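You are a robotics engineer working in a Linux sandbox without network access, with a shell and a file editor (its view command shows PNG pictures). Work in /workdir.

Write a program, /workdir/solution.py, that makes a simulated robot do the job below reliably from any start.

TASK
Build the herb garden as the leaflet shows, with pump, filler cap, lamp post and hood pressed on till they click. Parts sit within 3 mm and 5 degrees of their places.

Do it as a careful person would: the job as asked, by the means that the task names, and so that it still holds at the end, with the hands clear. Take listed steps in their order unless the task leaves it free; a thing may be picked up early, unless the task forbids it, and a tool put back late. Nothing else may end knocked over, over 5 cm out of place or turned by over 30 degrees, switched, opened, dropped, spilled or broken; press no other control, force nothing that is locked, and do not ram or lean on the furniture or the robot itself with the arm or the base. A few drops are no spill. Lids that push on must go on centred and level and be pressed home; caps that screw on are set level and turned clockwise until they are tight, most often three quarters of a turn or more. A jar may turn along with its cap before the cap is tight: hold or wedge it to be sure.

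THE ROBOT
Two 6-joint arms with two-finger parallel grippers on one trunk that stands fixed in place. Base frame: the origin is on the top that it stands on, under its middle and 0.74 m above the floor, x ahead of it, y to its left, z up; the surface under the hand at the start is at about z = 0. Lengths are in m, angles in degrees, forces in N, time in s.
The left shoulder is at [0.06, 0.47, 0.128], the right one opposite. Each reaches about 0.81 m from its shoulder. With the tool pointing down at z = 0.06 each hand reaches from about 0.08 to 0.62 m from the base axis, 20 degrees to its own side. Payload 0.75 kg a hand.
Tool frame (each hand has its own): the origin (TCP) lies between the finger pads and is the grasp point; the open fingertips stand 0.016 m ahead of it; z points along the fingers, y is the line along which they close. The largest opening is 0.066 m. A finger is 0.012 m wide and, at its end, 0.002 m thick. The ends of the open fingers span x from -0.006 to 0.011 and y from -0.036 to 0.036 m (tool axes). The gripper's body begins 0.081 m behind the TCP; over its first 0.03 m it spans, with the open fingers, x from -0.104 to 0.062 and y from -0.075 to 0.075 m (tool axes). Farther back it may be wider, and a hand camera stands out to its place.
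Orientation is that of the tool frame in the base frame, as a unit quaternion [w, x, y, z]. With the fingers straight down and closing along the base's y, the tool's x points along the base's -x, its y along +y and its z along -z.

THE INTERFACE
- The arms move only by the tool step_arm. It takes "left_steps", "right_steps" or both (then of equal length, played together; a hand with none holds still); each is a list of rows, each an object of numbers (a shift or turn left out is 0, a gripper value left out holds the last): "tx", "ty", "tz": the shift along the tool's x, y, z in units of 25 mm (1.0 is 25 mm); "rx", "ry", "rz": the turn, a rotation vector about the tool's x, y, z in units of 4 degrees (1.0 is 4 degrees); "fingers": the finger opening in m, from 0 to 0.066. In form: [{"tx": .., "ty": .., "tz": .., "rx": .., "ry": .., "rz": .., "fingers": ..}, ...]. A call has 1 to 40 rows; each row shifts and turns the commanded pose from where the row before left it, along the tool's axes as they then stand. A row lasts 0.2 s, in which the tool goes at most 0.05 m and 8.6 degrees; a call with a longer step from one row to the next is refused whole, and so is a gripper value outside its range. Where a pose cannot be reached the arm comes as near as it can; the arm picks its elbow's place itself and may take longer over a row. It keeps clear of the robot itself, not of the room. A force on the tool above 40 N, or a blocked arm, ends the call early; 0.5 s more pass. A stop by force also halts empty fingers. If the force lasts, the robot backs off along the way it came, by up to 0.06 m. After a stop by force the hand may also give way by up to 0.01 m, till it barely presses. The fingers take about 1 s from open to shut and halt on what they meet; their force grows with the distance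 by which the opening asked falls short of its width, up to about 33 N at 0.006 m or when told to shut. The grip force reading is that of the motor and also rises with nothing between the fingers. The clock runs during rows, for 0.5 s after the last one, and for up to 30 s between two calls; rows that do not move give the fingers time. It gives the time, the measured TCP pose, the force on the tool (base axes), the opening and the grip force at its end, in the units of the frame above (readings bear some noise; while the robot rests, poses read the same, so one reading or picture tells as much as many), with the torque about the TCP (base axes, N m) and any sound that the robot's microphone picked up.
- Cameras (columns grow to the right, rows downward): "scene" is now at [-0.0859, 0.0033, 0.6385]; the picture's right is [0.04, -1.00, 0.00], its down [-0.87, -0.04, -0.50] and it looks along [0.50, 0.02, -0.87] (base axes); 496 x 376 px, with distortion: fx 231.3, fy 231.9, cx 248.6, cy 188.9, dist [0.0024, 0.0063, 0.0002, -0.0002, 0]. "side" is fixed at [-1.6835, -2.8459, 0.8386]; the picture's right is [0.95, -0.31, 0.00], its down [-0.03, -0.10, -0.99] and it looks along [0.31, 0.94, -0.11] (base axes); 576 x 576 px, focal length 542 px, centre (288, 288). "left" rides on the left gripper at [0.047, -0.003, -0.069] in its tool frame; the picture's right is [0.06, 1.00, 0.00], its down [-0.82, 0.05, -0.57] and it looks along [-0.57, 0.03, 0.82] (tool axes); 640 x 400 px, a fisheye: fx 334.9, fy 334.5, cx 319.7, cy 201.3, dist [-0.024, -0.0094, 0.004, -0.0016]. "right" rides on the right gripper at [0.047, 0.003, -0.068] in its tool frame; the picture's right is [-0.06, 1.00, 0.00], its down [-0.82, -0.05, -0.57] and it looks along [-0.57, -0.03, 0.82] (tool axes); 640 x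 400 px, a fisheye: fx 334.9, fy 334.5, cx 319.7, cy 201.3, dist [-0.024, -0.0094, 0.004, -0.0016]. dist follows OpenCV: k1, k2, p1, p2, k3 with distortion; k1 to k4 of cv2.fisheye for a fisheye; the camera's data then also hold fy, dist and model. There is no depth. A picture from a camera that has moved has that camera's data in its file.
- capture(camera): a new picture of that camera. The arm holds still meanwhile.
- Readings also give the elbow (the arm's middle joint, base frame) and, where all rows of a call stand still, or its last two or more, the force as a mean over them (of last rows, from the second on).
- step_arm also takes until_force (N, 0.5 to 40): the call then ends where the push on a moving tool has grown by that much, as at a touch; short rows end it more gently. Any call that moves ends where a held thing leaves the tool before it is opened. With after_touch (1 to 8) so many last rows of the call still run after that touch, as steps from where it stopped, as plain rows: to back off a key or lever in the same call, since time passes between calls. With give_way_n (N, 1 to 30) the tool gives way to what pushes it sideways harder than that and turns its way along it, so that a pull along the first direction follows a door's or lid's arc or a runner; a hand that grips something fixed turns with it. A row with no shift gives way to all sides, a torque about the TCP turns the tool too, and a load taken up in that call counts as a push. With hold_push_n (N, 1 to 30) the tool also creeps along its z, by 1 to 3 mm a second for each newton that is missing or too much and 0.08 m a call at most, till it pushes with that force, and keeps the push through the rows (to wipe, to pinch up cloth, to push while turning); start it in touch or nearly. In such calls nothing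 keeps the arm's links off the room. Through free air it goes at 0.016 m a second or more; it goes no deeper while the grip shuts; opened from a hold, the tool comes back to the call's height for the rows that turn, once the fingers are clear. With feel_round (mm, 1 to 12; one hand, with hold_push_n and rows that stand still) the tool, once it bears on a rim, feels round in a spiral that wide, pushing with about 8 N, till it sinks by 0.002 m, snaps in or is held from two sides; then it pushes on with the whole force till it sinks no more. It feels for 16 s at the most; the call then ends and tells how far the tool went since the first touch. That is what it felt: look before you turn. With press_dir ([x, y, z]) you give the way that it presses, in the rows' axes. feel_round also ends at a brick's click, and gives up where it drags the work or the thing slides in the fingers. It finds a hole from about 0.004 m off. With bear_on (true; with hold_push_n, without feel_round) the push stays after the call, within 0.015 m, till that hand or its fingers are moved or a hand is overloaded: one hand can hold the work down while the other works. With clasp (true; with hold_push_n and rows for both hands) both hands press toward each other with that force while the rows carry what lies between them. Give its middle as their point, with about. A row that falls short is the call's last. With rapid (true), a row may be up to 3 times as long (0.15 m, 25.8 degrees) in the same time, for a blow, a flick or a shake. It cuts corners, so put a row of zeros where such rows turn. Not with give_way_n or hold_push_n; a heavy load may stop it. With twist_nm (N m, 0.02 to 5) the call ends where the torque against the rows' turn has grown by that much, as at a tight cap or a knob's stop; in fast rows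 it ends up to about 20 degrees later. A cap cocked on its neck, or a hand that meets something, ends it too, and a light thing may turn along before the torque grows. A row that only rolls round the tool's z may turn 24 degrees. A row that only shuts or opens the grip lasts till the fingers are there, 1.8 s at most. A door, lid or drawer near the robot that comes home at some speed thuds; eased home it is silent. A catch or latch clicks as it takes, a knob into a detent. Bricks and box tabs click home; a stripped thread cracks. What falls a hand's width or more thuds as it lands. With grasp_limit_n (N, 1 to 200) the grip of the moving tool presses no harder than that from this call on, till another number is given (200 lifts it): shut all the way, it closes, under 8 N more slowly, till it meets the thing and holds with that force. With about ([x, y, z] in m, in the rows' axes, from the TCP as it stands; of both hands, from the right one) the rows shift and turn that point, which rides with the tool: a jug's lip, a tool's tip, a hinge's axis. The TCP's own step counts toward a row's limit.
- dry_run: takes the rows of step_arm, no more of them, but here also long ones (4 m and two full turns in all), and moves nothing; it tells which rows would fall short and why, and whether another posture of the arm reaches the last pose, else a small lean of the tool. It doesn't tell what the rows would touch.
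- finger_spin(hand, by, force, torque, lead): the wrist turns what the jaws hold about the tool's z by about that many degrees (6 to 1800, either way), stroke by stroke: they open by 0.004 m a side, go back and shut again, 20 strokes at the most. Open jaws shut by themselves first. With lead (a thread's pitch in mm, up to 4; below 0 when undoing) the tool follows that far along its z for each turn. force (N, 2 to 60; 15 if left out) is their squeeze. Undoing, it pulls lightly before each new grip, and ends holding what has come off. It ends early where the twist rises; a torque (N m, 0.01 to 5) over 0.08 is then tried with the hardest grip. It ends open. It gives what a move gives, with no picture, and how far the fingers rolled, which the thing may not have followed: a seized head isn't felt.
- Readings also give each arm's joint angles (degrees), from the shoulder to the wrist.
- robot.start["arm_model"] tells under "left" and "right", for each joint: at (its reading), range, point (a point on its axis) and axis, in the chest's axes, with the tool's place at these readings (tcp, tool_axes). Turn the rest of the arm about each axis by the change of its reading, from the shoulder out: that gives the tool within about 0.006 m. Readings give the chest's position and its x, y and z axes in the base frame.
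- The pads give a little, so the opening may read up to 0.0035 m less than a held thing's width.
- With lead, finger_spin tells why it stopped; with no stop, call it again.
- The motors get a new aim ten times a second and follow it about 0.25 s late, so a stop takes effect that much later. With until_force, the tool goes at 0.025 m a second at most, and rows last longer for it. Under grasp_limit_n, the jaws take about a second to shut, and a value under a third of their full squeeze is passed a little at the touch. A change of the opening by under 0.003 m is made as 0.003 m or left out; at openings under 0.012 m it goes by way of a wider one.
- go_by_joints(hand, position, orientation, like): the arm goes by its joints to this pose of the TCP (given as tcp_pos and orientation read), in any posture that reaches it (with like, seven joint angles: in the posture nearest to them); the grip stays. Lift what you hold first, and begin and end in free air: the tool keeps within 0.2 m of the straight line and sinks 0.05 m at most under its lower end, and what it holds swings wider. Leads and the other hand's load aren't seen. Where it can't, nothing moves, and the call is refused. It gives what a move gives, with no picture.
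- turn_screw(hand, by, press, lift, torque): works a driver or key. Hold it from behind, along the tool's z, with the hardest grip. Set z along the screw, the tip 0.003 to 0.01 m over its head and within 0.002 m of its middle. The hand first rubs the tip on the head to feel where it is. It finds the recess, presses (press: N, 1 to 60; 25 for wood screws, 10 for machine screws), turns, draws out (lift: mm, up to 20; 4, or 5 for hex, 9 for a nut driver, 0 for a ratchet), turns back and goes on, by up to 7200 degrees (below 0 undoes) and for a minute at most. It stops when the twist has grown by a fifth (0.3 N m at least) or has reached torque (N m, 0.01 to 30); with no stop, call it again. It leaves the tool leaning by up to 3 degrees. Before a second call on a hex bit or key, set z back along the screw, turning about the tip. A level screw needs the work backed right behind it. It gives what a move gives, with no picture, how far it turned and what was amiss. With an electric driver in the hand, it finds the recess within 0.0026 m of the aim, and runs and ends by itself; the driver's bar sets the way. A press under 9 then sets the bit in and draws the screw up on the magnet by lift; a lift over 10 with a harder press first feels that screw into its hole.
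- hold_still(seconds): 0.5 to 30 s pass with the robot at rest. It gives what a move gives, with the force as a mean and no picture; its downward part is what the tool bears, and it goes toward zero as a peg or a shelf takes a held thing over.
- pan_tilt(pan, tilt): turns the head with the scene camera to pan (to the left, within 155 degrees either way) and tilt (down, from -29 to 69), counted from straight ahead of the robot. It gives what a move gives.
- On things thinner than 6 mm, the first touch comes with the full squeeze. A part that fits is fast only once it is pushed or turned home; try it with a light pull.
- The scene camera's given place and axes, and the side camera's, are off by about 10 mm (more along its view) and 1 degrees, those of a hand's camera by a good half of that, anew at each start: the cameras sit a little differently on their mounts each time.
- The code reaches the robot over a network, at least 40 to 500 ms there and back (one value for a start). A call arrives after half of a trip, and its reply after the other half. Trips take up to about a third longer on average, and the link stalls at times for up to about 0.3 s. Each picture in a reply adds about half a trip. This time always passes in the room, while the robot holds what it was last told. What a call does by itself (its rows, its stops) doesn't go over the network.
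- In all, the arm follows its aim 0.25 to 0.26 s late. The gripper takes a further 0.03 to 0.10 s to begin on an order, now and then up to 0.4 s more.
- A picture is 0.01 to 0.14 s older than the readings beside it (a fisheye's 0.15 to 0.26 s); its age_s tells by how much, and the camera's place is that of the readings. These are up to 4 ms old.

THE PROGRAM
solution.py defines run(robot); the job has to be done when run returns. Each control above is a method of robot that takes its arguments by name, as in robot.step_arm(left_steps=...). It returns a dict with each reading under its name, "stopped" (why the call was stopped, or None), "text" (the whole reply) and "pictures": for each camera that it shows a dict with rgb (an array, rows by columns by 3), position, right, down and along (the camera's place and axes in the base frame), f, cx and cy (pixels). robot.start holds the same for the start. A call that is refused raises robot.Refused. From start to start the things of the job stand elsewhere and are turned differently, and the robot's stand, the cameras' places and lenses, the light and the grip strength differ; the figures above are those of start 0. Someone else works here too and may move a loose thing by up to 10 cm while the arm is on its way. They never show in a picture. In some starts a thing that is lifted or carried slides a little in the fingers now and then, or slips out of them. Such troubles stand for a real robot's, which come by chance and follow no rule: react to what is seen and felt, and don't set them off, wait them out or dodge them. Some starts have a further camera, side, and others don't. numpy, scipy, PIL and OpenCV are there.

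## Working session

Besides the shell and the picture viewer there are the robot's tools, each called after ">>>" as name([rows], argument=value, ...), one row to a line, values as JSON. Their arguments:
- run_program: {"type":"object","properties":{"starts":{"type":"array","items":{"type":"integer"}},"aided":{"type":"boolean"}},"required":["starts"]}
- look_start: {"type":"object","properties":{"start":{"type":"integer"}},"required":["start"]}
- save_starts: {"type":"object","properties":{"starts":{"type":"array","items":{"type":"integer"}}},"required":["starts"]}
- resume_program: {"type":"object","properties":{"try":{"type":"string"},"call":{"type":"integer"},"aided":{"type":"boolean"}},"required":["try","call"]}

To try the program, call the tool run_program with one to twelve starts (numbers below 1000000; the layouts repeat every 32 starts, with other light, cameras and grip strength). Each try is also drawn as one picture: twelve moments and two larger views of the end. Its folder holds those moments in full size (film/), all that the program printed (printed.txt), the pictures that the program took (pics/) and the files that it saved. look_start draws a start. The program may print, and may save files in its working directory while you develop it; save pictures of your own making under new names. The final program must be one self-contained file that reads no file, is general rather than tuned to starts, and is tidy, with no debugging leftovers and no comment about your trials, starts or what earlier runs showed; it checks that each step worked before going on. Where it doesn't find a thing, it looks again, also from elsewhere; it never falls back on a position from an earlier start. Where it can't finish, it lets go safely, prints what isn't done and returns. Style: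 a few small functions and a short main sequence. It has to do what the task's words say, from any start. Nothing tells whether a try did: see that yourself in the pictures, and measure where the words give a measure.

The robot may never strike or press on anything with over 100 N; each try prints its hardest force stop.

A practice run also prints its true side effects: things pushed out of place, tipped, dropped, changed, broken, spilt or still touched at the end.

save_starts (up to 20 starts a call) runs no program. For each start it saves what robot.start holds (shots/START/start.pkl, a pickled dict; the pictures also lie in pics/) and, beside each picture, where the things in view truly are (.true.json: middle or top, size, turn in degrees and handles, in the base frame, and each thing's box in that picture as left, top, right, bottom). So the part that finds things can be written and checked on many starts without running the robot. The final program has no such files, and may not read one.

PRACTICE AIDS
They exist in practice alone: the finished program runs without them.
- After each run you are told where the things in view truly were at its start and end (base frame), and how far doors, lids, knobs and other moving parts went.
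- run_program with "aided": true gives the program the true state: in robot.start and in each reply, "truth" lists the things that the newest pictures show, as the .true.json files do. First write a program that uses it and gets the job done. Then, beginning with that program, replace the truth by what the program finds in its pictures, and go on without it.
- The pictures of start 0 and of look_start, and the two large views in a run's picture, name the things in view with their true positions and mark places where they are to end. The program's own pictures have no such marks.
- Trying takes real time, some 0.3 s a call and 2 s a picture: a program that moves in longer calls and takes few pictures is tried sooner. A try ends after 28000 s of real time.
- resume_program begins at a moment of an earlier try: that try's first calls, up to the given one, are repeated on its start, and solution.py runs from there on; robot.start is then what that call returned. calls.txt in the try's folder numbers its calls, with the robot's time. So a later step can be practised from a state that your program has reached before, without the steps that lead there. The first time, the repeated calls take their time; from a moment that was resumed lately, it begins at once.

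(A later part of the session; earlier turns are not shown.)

```bash
cd /workdir; cat src/d_parts.py src/e_arm.py
```

```text
# ---------------------------------------------------------------- the kit
# Each shape has its origin under the middle of its foot as it stands in the finished garden.

BOARD_TOP = 0.016
HOLES = (-118, -56, 56, 118)


def tank_shape():
    shape = Shape(5).box(-62, 62, -155, 155, 0, 75, solid=False).mark(rectangle(-58, 58, -151, 151, 75))
    for wall in ((-62, -58, -155, 155, 0, 75), (58, 62, -155, 155, 0, 75), (-62, 62, -155, -151, 0, 75),
                 (-62, 62, 151, 155, 0, 75), (-58, 58, -151, 151, 0, 6)):
        shape.box(*wall, drawn='')
    shape.spacing = 0.003
    shape.box(-3.2, 35, -24.3, 24.3, 6, 9.5, solid=False).mark(rectangle(1.3, 30.5, -19.7, 19.7, 9.5))
    shape.cone(12.8, 12.8, 6, 29, x=-43, drawn='side high').mark(circle(9.3, 29, -43))
    return shape.box(62, 89, -18, 18, 0, 75).mark(rectangle(70.7, 81.3, -10.4, 10.4, 75))


def deck_shape():
    shape = Shape(5).box(-62, 62, -155, 155, 8, 12, drawn='high').box(-57, 57, -150, 150, 0, 8, drawn='')
    shape.cone(16, 16, 12, 34, drawn='side high').mark(circle(12.7, 34)).mark(circle(6.2, 12, -43)[::2])
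    for y in HOLES:
        shape.mark(circle(19.2, 12, 0, y))
    return shape


def hood_shape():
    shape = Shape(4).box(-101, -51, -135, 135, 0, 15).mark(rectangle(-82, -70, -122, 122, 15))
    return shape.box(-51, -13, -12, 12, 1, 14).box(-13, 13, -18, 18, 0, 22)


SHAPES = {
    'tank': tank_shape(),
    'pump': Shape(2, dark=True).box(-15, 15, -20, 20, 0, 34).cone(5, 5, 34, 46, drawn='side high'),
    'float': Shape(2).cone(9, 9, 0, 34.5, drawn='side high').cone(2.9, 2.9, 34.5, 88, drawn='side high'),
    'deck': deck_shape(),
    'cap': Shape(2).cone(19.4, 19.4, 0, 14).mark(circle(16.5, 0), -Z),
    'pot': Shape(2.5, dark=True).cone(14.7, 18.2, 0, 40, drawn='low side').cone(23.4, 23.4, 40, 51).bore(circle(16, 51)),
    'plug': Shape(2.5, dark=True).cone(11.3, 14.7, 0, 58).mark(circle(4, 58)[::2]),
    'dome': Shape(2.5).cone(27, 27, 0, 28.3).cone(27, 18, 28.3, 40, drawn='side high'),
    'post': Shape(4).box(-5, 5, -10, 10, 0, 25).box(-7, 7, -12, 12, 25, 250),
    'hood': hood_shape(),
    'stand': Shape(3).cone(14, 14, 0, 10),
    'board': Shape(12).box(-161, 161, -433.5, 433.5, 0, 16, drawn='high'),
    'leaflet': Shape(10).loft(rectangle(0, 175, -210, 210, 0), rectangle(170, 175, -210, 210, 243)),
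}


class Thing:
    def __init__(self, kind, T, shape=None):
        self.kind, self.pose, self.shape = kind, T, shape or SHAPES[kind]
        self.centre = (self.shape.skin.min(0) + self.shape.skin.max(0)) / 2
        self.clicked = False
        self.radius = np.linalg.norm(self.shape.skin - self.centre, axis=1).max()

    @property
    def middle(self):
        return apply(self.pose, self.centre)


def surroundings():
    """The bench, the walls, the neighbouring bench and the robot's own feet and mast."""
    blocks = [(-300, 900, -900, 900, -50, 0), (-300, 900, 600, 700, 0, 900), (738, 900, -900, 900, 0, 900),
              (100, 900, -900, -620, 0, 150), (500, 900, -900, -620, 0, 280), (-110, 40, -40, 40, 0, 700)]
    shapes = [Shape(500).box(*block, drawn='') for block in blocks] + [Shape(20).cone(54, 54, 0, 15, drawn='')]
    for y in (-470, 470):
        shapes.append(Shape(20).cone(110, 108, 0, 25, 60, y, drawn='').cone(80, 68, 25, 165, 60, y, drawn=''))
    return [Thing('fixed', np.eye(4), shape) for shape in shapes]


# ---------------------------------------------------------------- the arms

OPEN = 0.066
STILL = {'tx': 0.0}
TIP = np.array([0.0035, 0, 0.0166])
STIFFNESS = np.array([100, 270, 370, 55, 130, 30.0])
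READING_DOUBT = doubt(0.5, 0.08)
MOUNT_DOUBT = doubt([3.7, 3.7, 7], 0.45)
ERROR_SIZES = np.r_[2, 1, 1, 3, 3, 3, 0.014, 0.014, 0.004, [0.005] * 3, np.sqrt(np.diag(MOUNT_DOUBT))]
FINGER = np.array([[8.45, 0, 16.6], [-1.45, 0, 16.7], [-18.35, 4.67, -30], [-28, 7.3, -56], [-28, 60, -56],
                   [29, 60, -50], [29, 40, -38], [17.75, 22, -30], [8.45, 1.97, 16.6]]) / 1000


def finger_outline(width):
    """The edges of both fingers that their camera sees."""
    shape = Shape(2.5, dark=True)
    for side in (1, -1):
        corners = (FINGER + [0, width / 2, 0]) * [1, side, 1]
        for a, b, start, end in ((0, 1, 0.1, 0.9), (1, 2, 0.04, 0.8), (7, 8, 0.3, 0.96)):
            a, b = corners[a], corners[b]
            to_eye = unit([0.047, 0, -0.068] - a)
            out = side * unit(np.cross(b - a, to_eye))
            shape.edge(a + start * (b - a), a + end * (b - a), unit(out + 2 * to_eye), unit(out - 2 * to_eye))
    return shape


def lag(q, way):
    """How far the motors' aim leads the joints that have just turned this way (0: they stand midway)."""
    elbow = 0.306 * math.sin(math.radians(q[1] + 11.2))
    hand = HAND * forward(np.r_[0, q[1:]])[:3, 2]
    middle = [0, -0.81 - 2.8 * elbow - 1.1 * hand[0], -0.39, 2.3 * hand[1], -hand[0], 0]
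    return middle + way * np.array([0.16, 0.87 + 1.45 * elbow, 0.41, 0.15, 0.2, 0.16])


def paced(path, stride):
    """The path of joint angles resampled, with a soft start and end; stride is the longest step in metres."""
    poses = [forward(q) for q in path]
    steps = np.array([step_of(inverse(a) @ b) for a, b in zip(poses, poses[1:])])
    sizes = np.max([np.linalg.norm(steps[:, :3], axis=1), 0.28 * np.linalg.norm(steps[:, 3:], axis=1),
                    0.004 * np.abs(np.diff(path, axis=0)).max(1)], 0)
    gone = np.r_[0, np.cumsum(sizes + 1e-9)]
    count = int(gone[-1] / stride) + 3 if gone[-1] > 0.004 else 1
    speeds = np.minimum(np.minimum(np.arange(count), np.arange(count)[::-1]) + 1, 3)
    marks = gone[-1] * np.cumsum(speeds) / speeds.sum()
    return list(np.array([np.interp(marks, gone, joint) for joint in np.array(path).T]).T)


class Arm:
    """One arm. Its true geometry is learnt from what its camera sees of its own fingers and of the tank."""

    def __init__(self, robot, side):
        self.robot, self.side, self.outward = robot, side, 1 if side == 'left' else -1
        self.signs = np.array([-1, 1, 1, -1, 1, -1]) if side == 'left' else np.ones(6)
        self.shoulder = np.add(robot.start['chest position'], robot.start['arm_model'][side]['point'][1])
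        along, right = [-0.574, 0.0346 * self.outward, 0.8182], [0.0603 * self.outward, 0.9982, 0]
        self.drawn_mount = frame([0.047, -0.003 * self.outward, -0.0682], along, np.cross(along, right))
        self.errors, self.error_doubt = np.zeros(18), np.diag(ERROR_SIZES ** 2)
        self.sightings = []
        self.load, self.held = None, np.eye(4)
        self.white, self.clicks = None, 0
        self.read(robot.start)
        self.aim = self.q + lag(self.q, 0)

    def read(self, reply):
        q = np.delete(reply[self.side + '_joint angles'], 2) * self.signs
        T = pose(reply[self.side + '_tcp_pos'] - self.shoulder,
                 Rotation.from_quat(np.roll(reply[self.side + '_orientation'], -1)).as_matrix())
        other = backward(T)
        self.q = q if other is None or np.abs(other - q).max() > 0.4 else (q + other) / 2
        self.width, self.force = reply[self.side + '_gripper_width'], np.array(reply[self.side + '_ft_force'])
        self.stopped = reply['stopped']
        self.clicks += len(re.findall(r'heard:.*(snap|click)', reply['text']))
        if self.load:
            self.load.pose = self.tool @ self.held

    def tool_at(self, q, errors=None):
        errors = self.errors if errors is None else errors
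        return pose(self.shoulder) @ motion(errors[6:12]) @ forward(q + errors[:6])

    @property
    def tool(self):
        return self.tool_at(self.q)

    def mount(self, errors=None):
        return self.drawn_mount @ motion((self.errors if errors is None else errors)[12:])

    def joints_for(self, T):
        q = backward(inverse(pose(self.shoulder) @ motion(self.errors[6:12])) @ T)
        if q is None:
            return None
        q = q - self.errors[:6]
        return q if (q > LOWEST).all() and (q < HIGHEST).all() else None

    # -- seeing

    def capture(self):
        return View(self.robot.capture(camera=self.side)['pictures'][self.side])

    def look(self):
        return self.placed(self.capture())

    def placed(self, view):
        view.q, view.pose = self.q, self.tool @ self.mount()
        for side in (1, -1):
            view.cover(apply(self.tool, (FINGER + [0, self.width / 2, 0]) * [1, side, 1]), 5)
        return view

    def expected(self, q, target, errors):
        """Where the camera should see a target; without one, where it should see the fingers."""
        return inverse(self.mount(errors)) @ (np.eye(4) if target is None else inverse(self.tool_at(q, errors)) @ target)

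    def misfit(self, q, target, seen):
        """How far a sighting is from what is expected, and how that changes with the arm's errors."""
        misses = np.array([step_of(inverse(seen) @ self.expected(q, target, self.errors + 1e-3 * ERROR_SIZES * nudge))
                           for nudge in np.vstack([np.zeros(18), np.eye(18)])])
        return misses[0], (misses[1:] - misses[0]).T / (1e-3 * ERROR_SIZES)

    def learn(self, view, shape, target):
        """Improves the arm's geometry from a shape of known pose in the view; tells whether it was found."""
        expected = self.expected(self.q, target, self.errors)
        J = self.misfit(self.q, target, expected)[1]
        noise = READING_DOUBT / (25 if target is None else 1)
        covariance = J @ self.error_doubt @ J.T + noise
        found = fit(shape, view.pose @ expected, [view], 4 * covariance, (12, 8, 5, 3, 2))
        if found.share < 0.9 and np.trace(covariance[:3, :3]) > 0.003 ** 2:
            found = max(found, fit_from_afar(shape, view.pose @ expected, view, 1.3 * covariance), key=lambda f: f.share)
        if found.share < 0.6 or found.count < 50:
            return False
        weight = np.linalg.solve(np.eye(6) + found.information @ noise, found.information)
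        self.sightings.append((self.q, target, inverse(view.pose) @ found.pose, weight))
        for _ in range(3 if len(self.sightings) < 16 else 1):
            H, g = np.diag(ERROR_SIZES ** -2.0), self.errors / ERROR_SIZES ** 2
            for *sighting, weight in self.sightings:
                miss, J = self.misfit(*sighting)
                weight = weight / (1 + miss @ weight @ miss / 30 * (len(self.sightings) > 12))
                H, g = H + J.T @ weight @ J, g + J.T @ weight @ miss
            self.errors, self.error_doubt = self.errors - np.linalg.solve(H, g), np.linalg.inv(H)
        return True

    def calibrate_on(self, tank):
        """Takes a picture and learns from the fingers and the tank in it."""
        view = self.capture()
        if self.learn(view, finger_outline(self.width), None):
            self.learn(self.placed(view), tank.shape, tank.pose)
        return self.placed(view)

    # -- moving

    def step(self, rows, **options):
        self.read(self.robot.step_arm(**{self.side + '_steps': rows}, **options))

    def send(self, aims, **options):
        path = [self.aim]
        for aim in aims:
            step = step_of(inverse(forward(path[-1])) @ forward(aim))
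            parts = 1 + int(max(np.linalg.norm(step[:3]) / 0.046, np.linalg.norm(step[3:]) / 0.135))
            path += list(np.linspace(path[-1], aim, parts + 1)[1:])
        rows = rows_along(path) + [STILL] * 2
        for some in np.array_split(rows, 1 + (len(rows) - 1) // 40):
            self.step(list(some), **options)
            if self.stopped:
                break
        self.aim = self.q.copy() if self.stopped else path[-1]

    def follow(self, path, stride=0.03, free=True):
        """Moves through these joint angles, leading each joint by what its friction holds back."""
        start, path = self.q, paced([self.q] + list(path), stride)
        aims, way = [], np.zeros(6)
        for before, q in zip([start] + path, path):
            way = np.where(np.abs(q - before) > 0.02, np.sign(q - before), way)
            aims.append(q + lag(q, way))
        self.send(aims)
        if free and not self.stopped:
            lead, low, high = self.aim - self.q, lag(self.q, -1), lag(self.q, 1)
            moved = (self.q - path[max(0, len(path) - 4)] if len(path) > 3 else self.q - start) * way > 0.08
            self.aim += 0.7 * (np.where(moved, lag(self.q, way), np.clip(lead, low, high)) - lead)

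    def line(self, start, end):
        """The joint angles along the straight way between two poses, or None where the arm cannot go."""
        step = step_of(inverse(start) @ end)
        count = 1 + int(max(np.linalg.norm(step[:3]) / 0.015, np.linalg.norm(step[3:]) / 0.1))
        path = [self.joints_for(start @ motion(step * k / count)) for k in range(1, count + 1)]
        return None if any(q is None for q in path) else path

    def glide(self, T, stride=0.012, free=True):
        path = self.line(self.tool, T)
        if path is None:
            raise Trouble('out of reach')
        self.follow(path, stride, free)

    def settle(self, T, across=0.001, height=0.0015, tries=5):
        """Corrects the pose till the fingertips are where they are meant to be."""
        for _ in range(tries):
            miss = apply(self.tool, TIP) - apply(T, TIP)
            if np.hypot(*miss[:2]) < across and abs(miss[2]) < height:
                break
            self.glide(T)

    def short_of(self, T):
        """How far the fingertips are above where they would be in this pose."""
        return apply(self.tool, TIP)[2] - apply(T, TIP)[2]

    def press(self, T, force):
        """Bears straight down with about this force, keeping over the pose T."""
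        q = self.joints_for(shift(z=self.short_of(T)) @ T)
        q = self.q if q is None else q
        lead = -force * np.degrees(np.degrees(jacobian(q)[2])) / STIFFNESS
        self.send([q + lag(q, np.clip(lead / 0.3, -1, 1)) + lead])

    def fingers(self, width, force=200):
        self.step([{'fingers': float(np.clip(width, 0, OPEN))}, STILL], grasp_limit_n=force)


class Trouble(Exception):
    """A step did not work out; the message says why."""
```

```bash
cd /workdir; cat src/f_plan.py
```

```text
# ---------------------------------------------------------------- keeping clear

DOWN = pose(axes=np.diag([-1.0, 1.0, -1.0]))
AMPLE = 0.03


@lru_cache(None)
def hand_shape(width):
    """The gripper in its tool frame, opened by so many millimetres."""
    shape = Shape(2)
    sections = [(-29, 29, 7.3, 42, -81), (-29, 29, 7.3, 42, -58), (-18.4, 21, 4.7, 22, -30), (-1.5, 8.5, 0, 2, 16.6)]
    for side in (1, -1):
        rings = [rectangle(x0, x1, *sorted([side * (width / 2 + y0), side * (width / 2 + y1)]), z)
                 for x0, x1, y0, y1, z in sections]
        for low, high, spacing in zip(rings, rings[1:], (0.008, 0.005, 0.002)):
            shape.spacing = spacing
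            shape.loft(low, high, drawn='')
    shape.spacing = 0.006
    shape.box(-36, 36, -75, 75, -115, -81, drawn='').box(-40, 35, -35, 35, -190, -115, drawn='')
    shape.box(29, 62, -18, 18, -95, -62, drawn='')
    return shape.loft(rectangle(-113, -40, -22, 22, -140), rectangle(-104, -95, -22, 22, -94), drawn='')


def gap(shape, T, things, least=AMPLE):
    """The distance of a shape at this pose from the nearest of the things, if that is under least."""
    points, back = apply(T, shape.skin), inverse(T)
    for thing in things:
        near = points[np.linalg.norm(points - thing.middle, axis=1) < thing.radius + AMPLE]
        if len(near):
            distance = thing.shape.distance(apply(inverse(thing.pose), near)).min()
            if distance < 0.02 and thing.radius < 0.3:
                distance = min(distance, shape.distance(apply(back @ thing.pose, thing.shape.skin)).min())
            least = min(least, distance)
    return least


def links_gap(arm, q, things):
    """The distance of the arm's links from the tall things, and of its hand from its upper arm."""
    true = q + arm.errors[:6]
    R, T = spin(2, true[0]) @ spin(1, true[1]), forward(true)
    corner, elbow, wrist = R[:, 2] * UPPER_ARM[2], R @ UPPER_ARM, T[:3, 3] - HAND * T[:3, 2]
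    points = apply(pose(arm.shoulder) @ motion(arm.errors[6:12]), np.vstack([corner, np.linspace(elbow, wrist, 7)]))
    least = min(thing.shape.distance(apply(inverse(thing.pose), points)).min() for thing in things
                if thing.middle[2] > 0.09) - 0.042
    hand = apply(T, hand_shape(66).skin) @ R
    hand[:, 2] -= np.clip(hand[:, 2], 0, UPPER_ARM[2])
    return min(least, np.linalg.norm(hand, axis=1).min() - 0.04)


def room_at(arm, q, things, width, loaded=True):
    T = arm.tool_at(q)
    least = gap(hand_shape(round(1000 * width)), T, things, links_gap(arm, q, things))
    if loaded and arm.load:
        least = gap(arm.load.shape, T @ arm.held, things, least)
    return min(least, AMPLE)


def strain(q):
    """Grows as the joints near their limits, where no correction would be left."""
    if q is None:
        return np.inf
    margin = np.minimum(q - LOWEST, HIGHEST - q) / [1, 1, 2, 1, 1, 1]
    return np.inf if margin.min() < 3 else float((20 / margin ** 2).sum() + 0.3 * (q[3] / 100) ** 2)


def route(arm, goal, things):
    """A way by the joints to the goal that keeps the arm and its load well clear of the things."""
    def room_on(a, b, needed):
        travel = max(np.abs(b - a).max() / 6, np.linalg.norm((forward(a) - forward(b))[:3, 3]) / 0.02)
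        for q in np.random.default_rng(0).permutation(np.linspace(a, b, 2 + int(travel))):
            if room_at(arm, q, things, arm.width) < needed:
                return False
        return True

    def raised(q, height):
        straight = arm.joints_for(shift(z=height) @ arm.tool_at(q))
        return np.maximum(q - height * np.array([0, 70, 60, 0, 0, 0]), LOWEST) if straight is None else straight

    start = arm.q
    ways = [[raised(start, a), raised(goal, b)] for a in (0, 0.04, 0.09, 0.15, 0.22) for b in (0, 0.04, 0.09, 0.15, 0.22)]
    ways.sort(key=lambda way: np.abs(way[0] - start).sum() + np.abs(way[1] - goal).sum())
    detours = (start + goal) / 2 + np.random.default_rng(0).normal(size=(40, 6)) * [25, 20, 25, 20, 20, 20]
    ways += [[raised(start, 0.04), np.clip(q, LOWEST, HIGHEST), raised(goal, 0.04)] for q in detours]
    ends = [room_at(arm, q, things, arm.width) - 0.002 for q in (start, goal)]
    for wanted in (0.022, 0.012, 0.005, min(0.004, *ends)):
        for way in ways:
            if (all(room_on(a, b, min(wanted, *ends) if way is ways[0] and wanted < 0.02 else wanted)
                    for a, b in zip(way, way[1:]))
                    and room_on(start, way[0], min(wanted, ends[0])) and room_on(way[-1], goal, min(wanted, ends[1]))):
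                corners = [start] + way + [goal]
                return [q for a, b in zip(corners, corners[1:]) for q in np.linspace(a, b, 9)[1:]]
    raise Trouble('no free way for the %s arm' % arm.side)


def viewpoint(arm, target, distance, things, near, earlier=(), apart=25):
    """Joint angles, as close to near as may be, from which the camera sees the target between the open fingers."""
    offset = shift(distance * 0.375 - 0.047, 0, 0.068 - distance * 0.927)
    options = []
    for tilt in (0, 15, 30, 45, 60):
        for bearing in range(0, 360, 30 if tilt else 360):
            leaning = pose(target) @ turn(Z, bearing) @ turn(Y, tilt) @ turn(Z, -bearing)
            for roll in range(0, 360, 30):
                T = leaning @ turn(Z, roll) @ DOWN @ offset
                q = arm.joints_for(T)
                sight = target - (T @ arm.drawn_mount)[:3, 3]
                if strain(q) < 2 and angle(sight, -Z) < 62 and all(angle(sight, target - view.eye) > apart for view in earlier):
                    options.append((np.linalg.norm((q - near) * [1.5, 1.5, 1, 1, 1, 0.5]), q, sight))
    for _, q, sight in sorted(options, key=lambda option: option[0]):
        line = target - np.linspace(0.3, 1, 12)[:, None] * sight
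        if room_at(arm, q, things, OPEN) > 0.015 and all(
                thing.shape.distance(apply(inverse(thing.pose), line)).min() > 0.008 for thing in things):
            return q
    return None


# ---------------------------------------------------------------- grasps

ROUND = tuple(range(0, 360, 15))
Grip = namedtuple('Grip', 'pose width cost')
Plan = namedtuple('Plan', 'cost arm grip goal')


def grips(height, width, leans, across=Y, beside=0.0, forth=0.0, cost=0.0):
    """Grasps with the fingertips just past a point of the part, leaning about the line along which they close."""
    centre = shift(forth / 1000, beside / 1000, height / 1000) @ turn(Z, heading(across) - 90)
    return [Grip(centre @ turn(Y, lean) @ DOWN @ pose(0.004 * Z - TIP), width / 1000, cost) for lean in leans]


def both_ways(*leans):
    return sorted({sign * lean for lean in leans for sign in (1, -1)})


ANY_LEAN = both_ways(0, 12, 24, 36, 45, 54, 63, 75, 90, 105, 120, 135, 150, 165) + [180]
Handling = namedtuple('Handling', 'grips turns alike force lying')

# For each kind: its grasps and their turns about its upright, the turns that leave it looking the same,
# the grip force, and its tilt when it lies on its side.
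HANDLING = {
    'pump': Handling(grips(21, 40, ANY_LEAN) + grips(12, 40, ANY_LEAN, cost=0.5) + grips(19, 30, ANY_LEAN, X, cost=0.3),
                     (0, 180), (0, 180), 200, 90),
    'float': Handling(grips(78, 6, ANY_LEAN) + grips(24, 18, ANY_LEAN, cost=1), ROUND, ROUND, 200, 90),
    'deck': Handling(grips(24, 32, both_ways(0, 15, 22, 30, 38)), ROUND, (0,), 200, 0),
    'cap': Handling(grips(9.5, 39, ANY_LEAN) + grips(4.5, 39, ANY_LEAN, cost=0.5), ROUND, ROUND, 200, 90),
    'pot': Handling(grips(47, 47, ANY_LEAN) + grips(20, 33, ANY_LEAN, cost=1), ROUND, ROUND, 15, 78),
    'plug': Handling(grips(50, 28.4, ANY_LEAN) + grips(30, 26, ANY_LEAN, cost=1), ROUND, ROUND, 6, 87),
    'dome': Handling(grips(19, 54, ANY_LEAN), ROUND, ROUND, 10, 90),
    'post': Handling(grips(140, 24, (55, 62, 70)), (0, 180), (0, 180), 200, 0),
    'hood': Handling(grips(9, 50, both_ways(0, 15, 25, 32, 40), X, -26, -76) + grips(9, 50, both_ways(0, 15, 25, 32, 40), -X, -26, -76), (0,), (0,), 200, 0),
}
HOVER = 0.04


def opening_for(grip):
    return min(OPEN, grip.width + 0.012)


def reach_cost(arm, T, width, things, rise, limit):
    """How awkward it is to bring the open hand straight down to this pose; infinite if it cannot be done."""
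    path = [arm.joints_for(T)]
    cost = strain(path[0])
    if cost < limit:
        path += [arm.joints_for(shift(z=height) @ T) for height in (0.015, rise)]
        cost = max(strain(q) for q in path)
    least = AMPLE
    for q in path:
        if cost + 0.006 / least >= limit:
            return np.inf
        least = min(least, room_at(arm, q, things, width, loaded=False))
        if least < 0.0012:
            return np.inf
    return cost + 0.006 / least


def cheapest_reach(arm, poses, grip, things, rise, limit):
    """Of these poses of a part, the cost and index of the one at which the grip is most easily made."""
    best, tools = (limit, None), np.array(poses) @ grip.pose
    slopes = 8 * tools[:, 2, 1] ** 2 + 1.5 * (1 + tools[:, 2, 2])
    usable = np.flatnonzero((tools[:, 2, 2] < -0.2) & (slopes < min(limit, 5)))
    for _, index in sorted((strain(arm.joints_for(tools[k])) + slopes[k], k) for k in usable)[:16]:
        cost = slopes[index] + reach_cost(arm, tools[index], opening_for(grip), things, rise, best[0] - slopes[index])
        if cost < best[0]:
            best = cost, index
    return best


def ways_to_take(arms, part, things):
    """The grasps that can be made on the part as it lies, easiest first."""
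    handling, ways = HANDLING[part.kind], []
    turned = np.array([turn(Z, degrees) for degrees in handling.turns])
    for arm in arms:
        for grip in handling.grips:
            cost, index = cheapest_reach(arm, part.pose @ turned, grip, things, HOVER, 8)
            if index is not None:
                ways.append(Plan(grip.cost + cost, arm, grip._replace(pose=turned[index] @ grip.pose), None))
    return sorted(ways, key=lambda way: way.cost)


def plan_move(ways, goals, things, rise=HOVER):
    """Of these ways to take a part, the easiest that brings it to one of the goal poses, or None."""
    best = Plan(12, None, None, None)
    for way in ways:
        cost, index = cheapest_reach(way.arm, goals, way.grip, things, rise, best.cost - way.cost)
        if index is not None:
            best = way._replace(cost=way.cost + cost, goal=goals[index])
    return best if best.arm else None


def free_spots(arm, radius, things):
    """Places on the board or the bench, handy for this arm, with the most room round them."""
    board = next(thing for thing in things if thing.kind == 'board')
    spots = np.array([(x, y * arm.outward, 0) for x in np.arange(0.12, 0.62, 0.015) for y in np.arange(0.2, 0.54, 0.015)])
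    outside = (np.abs(apply(inverse(board.pose), spots)) - board.shape.skin.max(0))[:, :2].max(1)
    spots[:, 2] = BOARD_TOP * (outside < 0)
    room = np.min([thing.shape.distance(apply(inverse(thing.pose), spots + height * Z)) - radius - hand
                   for height, hand in ((0.005, 0), (0.03, 0), (0.2, 0.07))
                   for thing in things if thing is not board and thing.middle[2] > 0], 0)
    costs = 0.02 / np.clip(room, 1e-4, 0.07) + 5 * np.abs(np.linalg.norm((spots - arm.shoulder)[:, :2], axis=1) - 0.39)
    costs[(np.abs(outside) < radius + 0.004) | (room < 0.008)] = np.inf
    chosen = []
    while len(chosen) < 5 and costs.min() < np.inf:
        chosen.append(spots[np.argmin(costs)])
        costs[np.linalg.norm(spots - chosen[-1], axis=1) < 0.05] = np.inf
    return chosen


def resting_poses(part, spot, tilt, yaws):
    """The poses in which the part lies on a spot with its top tilted so far towards these bearings."""
    rolls = [0] if tilt % 180 == 0 else range(0, 360, 90) if part.kind == 'pump' else ROUND
    poses = []
    for roll in rolls:
        lying = turn(Y, tilt) @ turn(Z, roll) @ pose(-part.centre)
        lying = shift(z=0.0005 - apply(lying, part.shape.skin)[:, 2].min()) @ lying
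        poses += [pose(spot) @ turn(Z, yaw) @ lying for yaw in yaws]
    return poses


def plans_to_rest(ways, part, things, tilt, yaws):
    """Plans that set the part down in the open, tilted so far towards these bearings from the shoulder's."""
    for arm in dict.fromkeys(way.arm for way in ways):
        for spot in free_spots(arm, part.radius, things):
            goals = resting_poses(part, spot, tilt, np.add(yaws, heading(arm.shoulder - spot)))
            plan = plan_move([way for way in ways if way.arm is arm], goals, things)
            if plan:
                yield plan


def plan_upright(arms, part, things):
    return next(plans_to_rest(ways_to_take(arms, part, things), part, things, 0, ROUND), None)


def plan_rest(arms, part, things):
    """A plan to stand the part up in the open, else to lay it so that this can be done next, else to get it out."""
    upright, lying = plan_upright(arms, part, things), HANDLING[part.kind].lying
    if upright or not lying:
        return upright
    ways, others = ways_to_take(arms, part, things), []
    for yaws in ((-20, -40), (20, 40), (-60, -80), (60, 80), both_ways(100, 120, 150, 180)):
        for plan in plans_to_rest(ways, part, things, lying, yaws):
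            if plan_upright([plan.arm], Thing(part.kind, plan.goal), things):
                return plan
            others.append(plan)
    others += plans_to_rest(ways, part, things, 180, ROUND) if part.pose[2, 2] < -0.7 else []
    return next((plan for plan in others if np.linalg.norm((plan.goal - part.pose)[:3, 3]) > 0.05), None)
```

```bash
cd /workdir; cat src/g_find.py
```

```text
# ---------------------------------------------------------------- finding things

DARK, GREEN, RED, PALE = 1, 2, 3, 4
CELL = 0.004


def white_of(views):
    """The colour that this camera gives to grey."""
    pixels = np.vstack([view.image[::4, ::4][view.clear[::4, ::4] > 0] for view in views])
    level = pixels.mean(1)
    pixels = pixels[(level > np.median(level)) & (np.ptp(pixels, axis=1) < 0.25 * level) & (pixels.max(1) < 245)]
    return np.median(pixels / pixels.mean(1, keepdims=True), 0).astype(np.float32)


def tints_of(view, white):
    """Marks the pixels that have the colour of a part."""
    r, g, b = cv2.split(cv2.blur(view.image, (3, 3)) / white)
    top = np.maximum(np.maximum(r, g), b) + 1
    level = np.percentile(top[::4, ::4][view.clear[::4, ::4] > 0], 60)
    tints = np.zeros(top.shape, np.uint8)
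    tints[(g - b) - 1.2 * (r - g) > 0.06 * top] = PALE
    tints[top < level * (0.6 - 0.45 * np.maximum(r - b, 0) / top)] = DARK
    tints[g - np.maximum(r, b) > 0.18 * top + 4] = GREEN
    tints[r - np.maximum(g, b) > 0.45 * top + 8] = RED
    return tints


def agreement(points, views, screens=()):
    """For each tint and point, how well the views agree that the point has this tint."""
    votes = np.zeros((5, len(points)), np.float32)
    for view in views:
        near = np.flatnonzero(np.linalg.norm(points - view.eye, axis=1) < 0.5)
        uv = view.project(points[near])
        tint, seen = sample(view.tints, uv, cv2.INTER_NEAREST), view.shows(uv)
        plain = np.flatnonzero(seen & (tint == 0))
        for screen in screens:
            back = inverse(screen.pose)
            seen[plain] &= ~screen.shape.hides(apply(back, view.eye), apply(back, points[near[plain]]))
        votes[tint[seen], near[seen]] += 1
    return votes / (votes + votes[0] + 0.6)


class Hull:
    """The cells of space that look like a part from all sides, apart from those of the known things."""

    def __init__(self, views, things, low, high):
        self.low = np.array(low) - 16 * CELL
        size = ((np.array(high) - self.low) / (2 * CELL)).astype(int) + 8
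        coarse = np.indices(size - 16).reshape(3, -1).T + 8
        likely = np.zeros(size, bool)
        likely[tuple(coarse.T)] = agreement(self.low + (2 * coarse + 0.5) * CELL, views)[1:].max(0) > 0.5
        self.cells = np.argwhere(likely.repeat(2, 0).repeat(2, 1).repeat(2, 2))
        self.size = 2 * size
        self.values = np.ones((5, len(self.cells)))
        for thing in things:
            self.clear(thing, 0.012 if thing.kind in ('fixed', 'leaflet') else 0.0 if thing.kind == 'board' else 0.005)
        screens = [thing for thing in things if thing.kind in ('tank', 'board')]
        self.values = np.clip(3 * agreement(self.points, views, screens) - 1.6, 0, 1)
        self.keep(self.values[1:].max(0) > 0)

    @property
    def points(self):
        return self.low + self.cells * CELL

    def keep(self, chosen):
        self.cells, self.values = self.cells[chosen], self.values[:, chosen]

    def clear(self, thing, margin):
        self.keep(thing.shape.distance(apply(inverse(thing.pose), self.points)) > margin)

    def lump(self, tint):
        """The middle of the thickest lump of a tint and how full the space round it is."""
        grid = np.zeros(self.size, np.float32)
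        grid[tuple(self.cells.T)] = self.values[tint]
        fullness = gaussian_filter(grid, 2.5, truncate=2.5)[tuple(self.cells.T)] * (self.values[tint] > 0.3)
        return (self.points[np.argmax(fullness)], fullness.max()) if len(fullness) else (np.zeros(3), 0.0)

    def placings(self, kind, spot, count):
        """The poses of a part near this spot in which it best fills the hull."""
        tint, probes, turns = template(kind)
        origin = np.round((spot - self.low) / CELL).astype(int) - 24
        local = self.cells - origin
        inside = ((local >= 0) & (local < 49)).all(1)
        grid = np.zeros((49, 49, 49), np.float32)
        grid[tuple(local[inside].T)] = self.values[tint, inside]
        centres = np.argwhere(grid > 0.3)
        centres = centres[np.linalg.norm(centres - 24, axis=1) < 5.5]
        strides, flat = np.array([49 * 49, 49, 1]), grid.ravel()
        best = []
        for R, offsets in zip(turns, probes):
            values = flat[(centres @ strides)[:, None] + offsets @ strides]
            scores = values[:, :PROBES].mean(1) - 0.7 * values[:, PROBES:].mean(1)
            best.append((scores.max(), pose(self.low + (origin + centres[scores.argmax()]) * CELL, R)))
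        best.sort(key=lambda item: -item[0])
        return [(score, T @ pose(-Thing(kind, T).centre)) for score, T in best[:count]]


PROBES = 80
TINTS = {'pot': DARK, 'plug': DARK, 'pump': DARK, 'cap': GREEN, 'float': RED, 'dome': PALE}


@lru_cache(None)
def template(kind):
    """A part's tint, and for many turns of it the cells that lie within it and just outside it."""
    part = Thing(kind, np.eye(4))
    points = np.random.default_rng(0).uniform(-1, 1, (60000, 3)) * (part.radius + 0.007)
    depth = part.shape.distance(points + part.centre)
    points = np.vstack([points[depth < -0.001][:PROBES], points[(depth > 0.003) & (depth < 0.007)][:PROBES]])
    turns = [(turn(Z, bearing) @ turn(X, tilt) @ turn(Z, roll))[:3, :3] for tilt in range(0, 181, 18)
             for bearing in np.linspace(0, 360, 1 + int(22 * math.sin(math.radians(tilt))), endpoint=False)
             for roll in (range(0, 180, 22) if kind == 'pump' else [0])]
    return TINTS[kind], [np.round(points @ R.T / CELL).astype(int) for R in turns], turns


def merit(found):
    return (found.share - 0.3) * found.count


def look_alikes(kind, T):
    """The poses in which a part has nearly the same outline as in this one."""
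    if kind == 'pump':
        centre, turns = 0.017 * Z, Rotation.create_group('O').as_matrix()
        turns = [R for R in turns if R[:, 1].sum() > 0]
    else:
        centre, turns = Thing(kind, T).centre, [np.eye(3), spin(0, 180)]
    return [T @ pose(centre, R) @ pose(-centre) for R in turns]


def best_views(views, point, count, things=()):
    """The views that show this point from nearest."""
    points = point + 0.012 * np.vstack([X, Y, -X, -Y]) + 0.005 * Z
    screens = [thing for thing in things if thing.kind in ('tank', 'leaflet')]
    showing = [view for view in views if in_sight(view, points, screens).sum() > 2]
    return sorted(showing, key=lambda view: np.linalg.norm(view.eye - point))[:count]


def fit_part(kind, guess, views, others, shifts=4, turns=12, reaches=(8, 5, 3, 2)):
    """Fits a part to the views; shifts and turns tell how far off the guess may be, in base axes about its middle."""
    covariance = carried(doubt(shifts, turns), pose(Thing(kind, guess).centre, guess[:3, :3].T))
    return fit(SHAPES[kind], guess, views, covariance, reaches, others)


def levelled(T, z):
    return shift(T[0, 3], T[1, 3], z) @ turn(Z, heading(T[:3, 0]))


def search(kind, groups, views, others=(), blur=5, keep=8, tilt=0.5):
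    """The fits of a large, flat thing, best first, out of groups of poses that each share one turn."""
    shape, maps, starts = SHAPES[kind], [view.edge_maps(blur) for view in views], []
    for poses in groups:
        back = inverse(np.mean(poses, 0))
        support, shown = np.sum([edge_support(view, edge_map, shape.seen_from(apply(back, view.eye)), poses)
                                 for view, edge_map in zip(views, maps)], 0)
        score = support / (shown + 0.3)
        starts += [(score[k], poses[k]) for k in np.argsort(-score)[:2]]
    starts.sort(key=lambda start: -start[0])
    fits = [fit_part(kind, T, views, others, (10, 10, 3), (tilt, tilt, 4), (blur, blur // 2 + 2, 3, 2, 2)) for _, T in starts[:keep]]
    return sorted(fits, key=lambda found: -found.share * found.count ** 0.3)


def level_poses(xs, ys, z, yaws):
    places = np.array([shift(x, y, z) for x in xs for y in ys])
    return [places @ turn(Z, yaw) for yaw in yaws]


def room_below(kind, T, things):
    """How far a part at this pose floats over what could bear it; below zero if it is sunk into it."""
    points = apply(T, SHAPES[kind].skin)
    return min([points[:, 2].min()] + [thing.shape.distance(apply(inverse(thing.pose), points)).min()
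                                       for thing in things if thing.kind in ('board', 'tank', 'deck')])


def dropped(kind, T, things):
    """The pose let down onto what would bear the part, or None if there is nothing close below it."""
    poses = (shift(z=-drop) @ T for drop in np.arange(-0.008, 0.026, 0.002))
    return next((T for T in poses if room_below(kind, T, things) < 0), None)


def overlaps(part, things):
    return any(np.linalg.norm(thing.middle - part.middle) < 0.015 for thing in things if thing.kind == part.kind)


def best_fit(kind, guesses, views, others):
    """The best fit of a part from these guesses, and from the poses that look like the best of them."""
    found = max((fit_part(kind, T, views, others, reaches=(8, 5, 3)) for T in guesses), key=merit)
    if found.share < 0.28:
        return found
    fits = [fit_part(kind, T, views, others, 3, 8, (6, 4, 2)) for T in look_alikes(kind, found.pose)]
    found = max(fits, key=lambda found: merit(found) - 1000 * (room_below(kind, found.pose, others) < -0.005))
    return fit_part(kind, found.pose, views, others, 2, 5, (3, 2))


def part_at(hull, spot, kinds, views, things):
    """The part of one of these kinds that the lump at this spot turns out to be, or None."""
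    placings = {kind: hull.placings(kind, spot, 3) for kind in kinds}
    least = max(0.15, max(found[0][0] for found in placings.values()) - 0.3)
    views, fits = best_views(views, spot, 5, things), []
    for kind, found in placings.items():
        part = Thing(kind, found[0][1])
        upright = pose(part.middle - part.centre)
        level = [upright @ turn(Z, yaw) for yaw in range(0, 180, 20)] if kind == 'pump' else look_alikes(kind, upright)
        guesses = [T for _, T in found] + level
        guesses = [T for T in (dropped(kind, T, things) for T in guesses) if T is not None]
        if found[0][0] > least and guesses:
            fits.append((kind, best_fit(kind, guesses, views, things)))
    if fits:
        kind, found = max(fits, key=lambda item: merit(item[1]))
        part = Thing(kind, found.pose)
        if found.share > 0.48 and not overlaps(part, things):
            return part
    return None


def post_at(spot, views, things):
    """The lying post whose black tenon is the lump at this spot, or None."""
    groups = [[pose(spot) @ turn(Z, yaw) @ turn(Y, 90) @ shift(z=-0.0125)] for yaw in range(0, 360, 4)]
    found = search('post', groups, best_views(views, spot, 3, things), things, 15, 2, 2)[0]
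    found = fit_part('post', found.pose, best_views(views, Thing('post', found.pose).middle, 8, things), things)
    return Thing('post', found.pose) if found.share > 0.55 and found.count > 200 else None


def hood_in(hull, views, things):
    """The hood, found by its long green stripe, or None."""
    points = hull.points[hull.values[GREEN] > 0.3]
    if len(points) < 30:
        return None
    pairs = points[np.random.default_rng(0).integers(len(points), size=(300, 2))]
    lines = [points[np.linalg.norm(np.cross(points - a, unit(b - a)), axis=1) < 0.01] for a, b in pairs if (a != b).any()]
    stripe = max(lines, key=lambda line: len(np.unique(np.round(np.linalg.norm(line - line[0], axis=1) / 0.01))))
    along = np.linalg.svd(stripe - stripe.mean(0), full_matrices=False)[2][0]
    spans = (stripe - stripe.mean(0)) @ along
    middle = stripe.mean(0) + along * (spans.min() + spans.max()) / 2
    groups = [[frame(middle - drop * Z + slide * along, Z - along[2] * along, way * along) @ turn(Y, tilt) @ shift(0.076, 0, -0.015)
               for drop in (0, 0.006, 0.012) for slide in (-0.01, 0, 0.01)] for way in (1, -1) for tilt in range(-20, 21, 5)]
    found = search('hood', groups, best_views(views, middle, 4, things), things, 11, 4, 3)[0]
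    found = fit_part('hood', found.pose, best_views(views, middle, 8, things), things, 3, 3)
    return Thing('hood', found.pose) if found.share > 0.45 else None


def parts_in(views, things, wanted, low, high):
    """Those of the wanted parts (a list of kinds) that the views show within this box of space."""
    hull, wanted, known = Hull(views, things, low, high), list(wanted), list(things)

    def accept(part):
        if part:
            known.append(part)
            wanted.remove(part.kind)
            hull.clear(part, 0.009)

    if 'hood' in wanted:
        accept(hood_in(hull, views, known))
    for tint in (RED, GREEN, PALE, DARK):
        for _ in range(60):
            kinds = [kind for kind in TINTS if TINTS[kind] == tint and kind in wanted]
            spot, fullness = hull.lump(tint)
            if fullness < 0.06 or not (kinds or tint == DARK and 'post' in wanted):
                break
            part = part_at(hull, spot, kinds, views, known) if kinds and fullness > 0.15 else None
            if not part and tint == DARK and 'post' in wanted and spot[2] < 0.045:
                part = post_at(spot, views, known)
            accept(part)
            hull.keep(np.linalg.norm(hull.points - spot, axis=1) > (0.01 if part else 0.028))
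    return known[len(things):]


def deck_in(views, things, low, high):
    """The deck as it lies level within this box of space, in a list; the list is empty if it is not there."""
    low, high = np.maximum(low, (0.1, -0.3, 0)), np.minimum(high, (0.6, 0.3, 1))
    places = np.arange(low[0], high[0], 0.012), np.arange(low[1], high[1], 0.012)
    near = best_views(views, np.r_[(low + high)[:2] / 2, 0.1], 3)
    if not (near and len(places[0]) and len(places[1])):
        return []
    found = search('deck', level_poses(*places, BOARD_TOP, range(-88, 92, 4)), near, things, 17, 6)[0]
    near = best_views(views, Thing('deck', found.pose).middle, 6, things)
    found = max((fit_part('deck', found.pose @ turn(Z, yaw), near, things, 3, 2) for yaw in (0, 180)), key=merit)
    return [Thing('deck', found.pose)] if found.share > 0.55 else []
```

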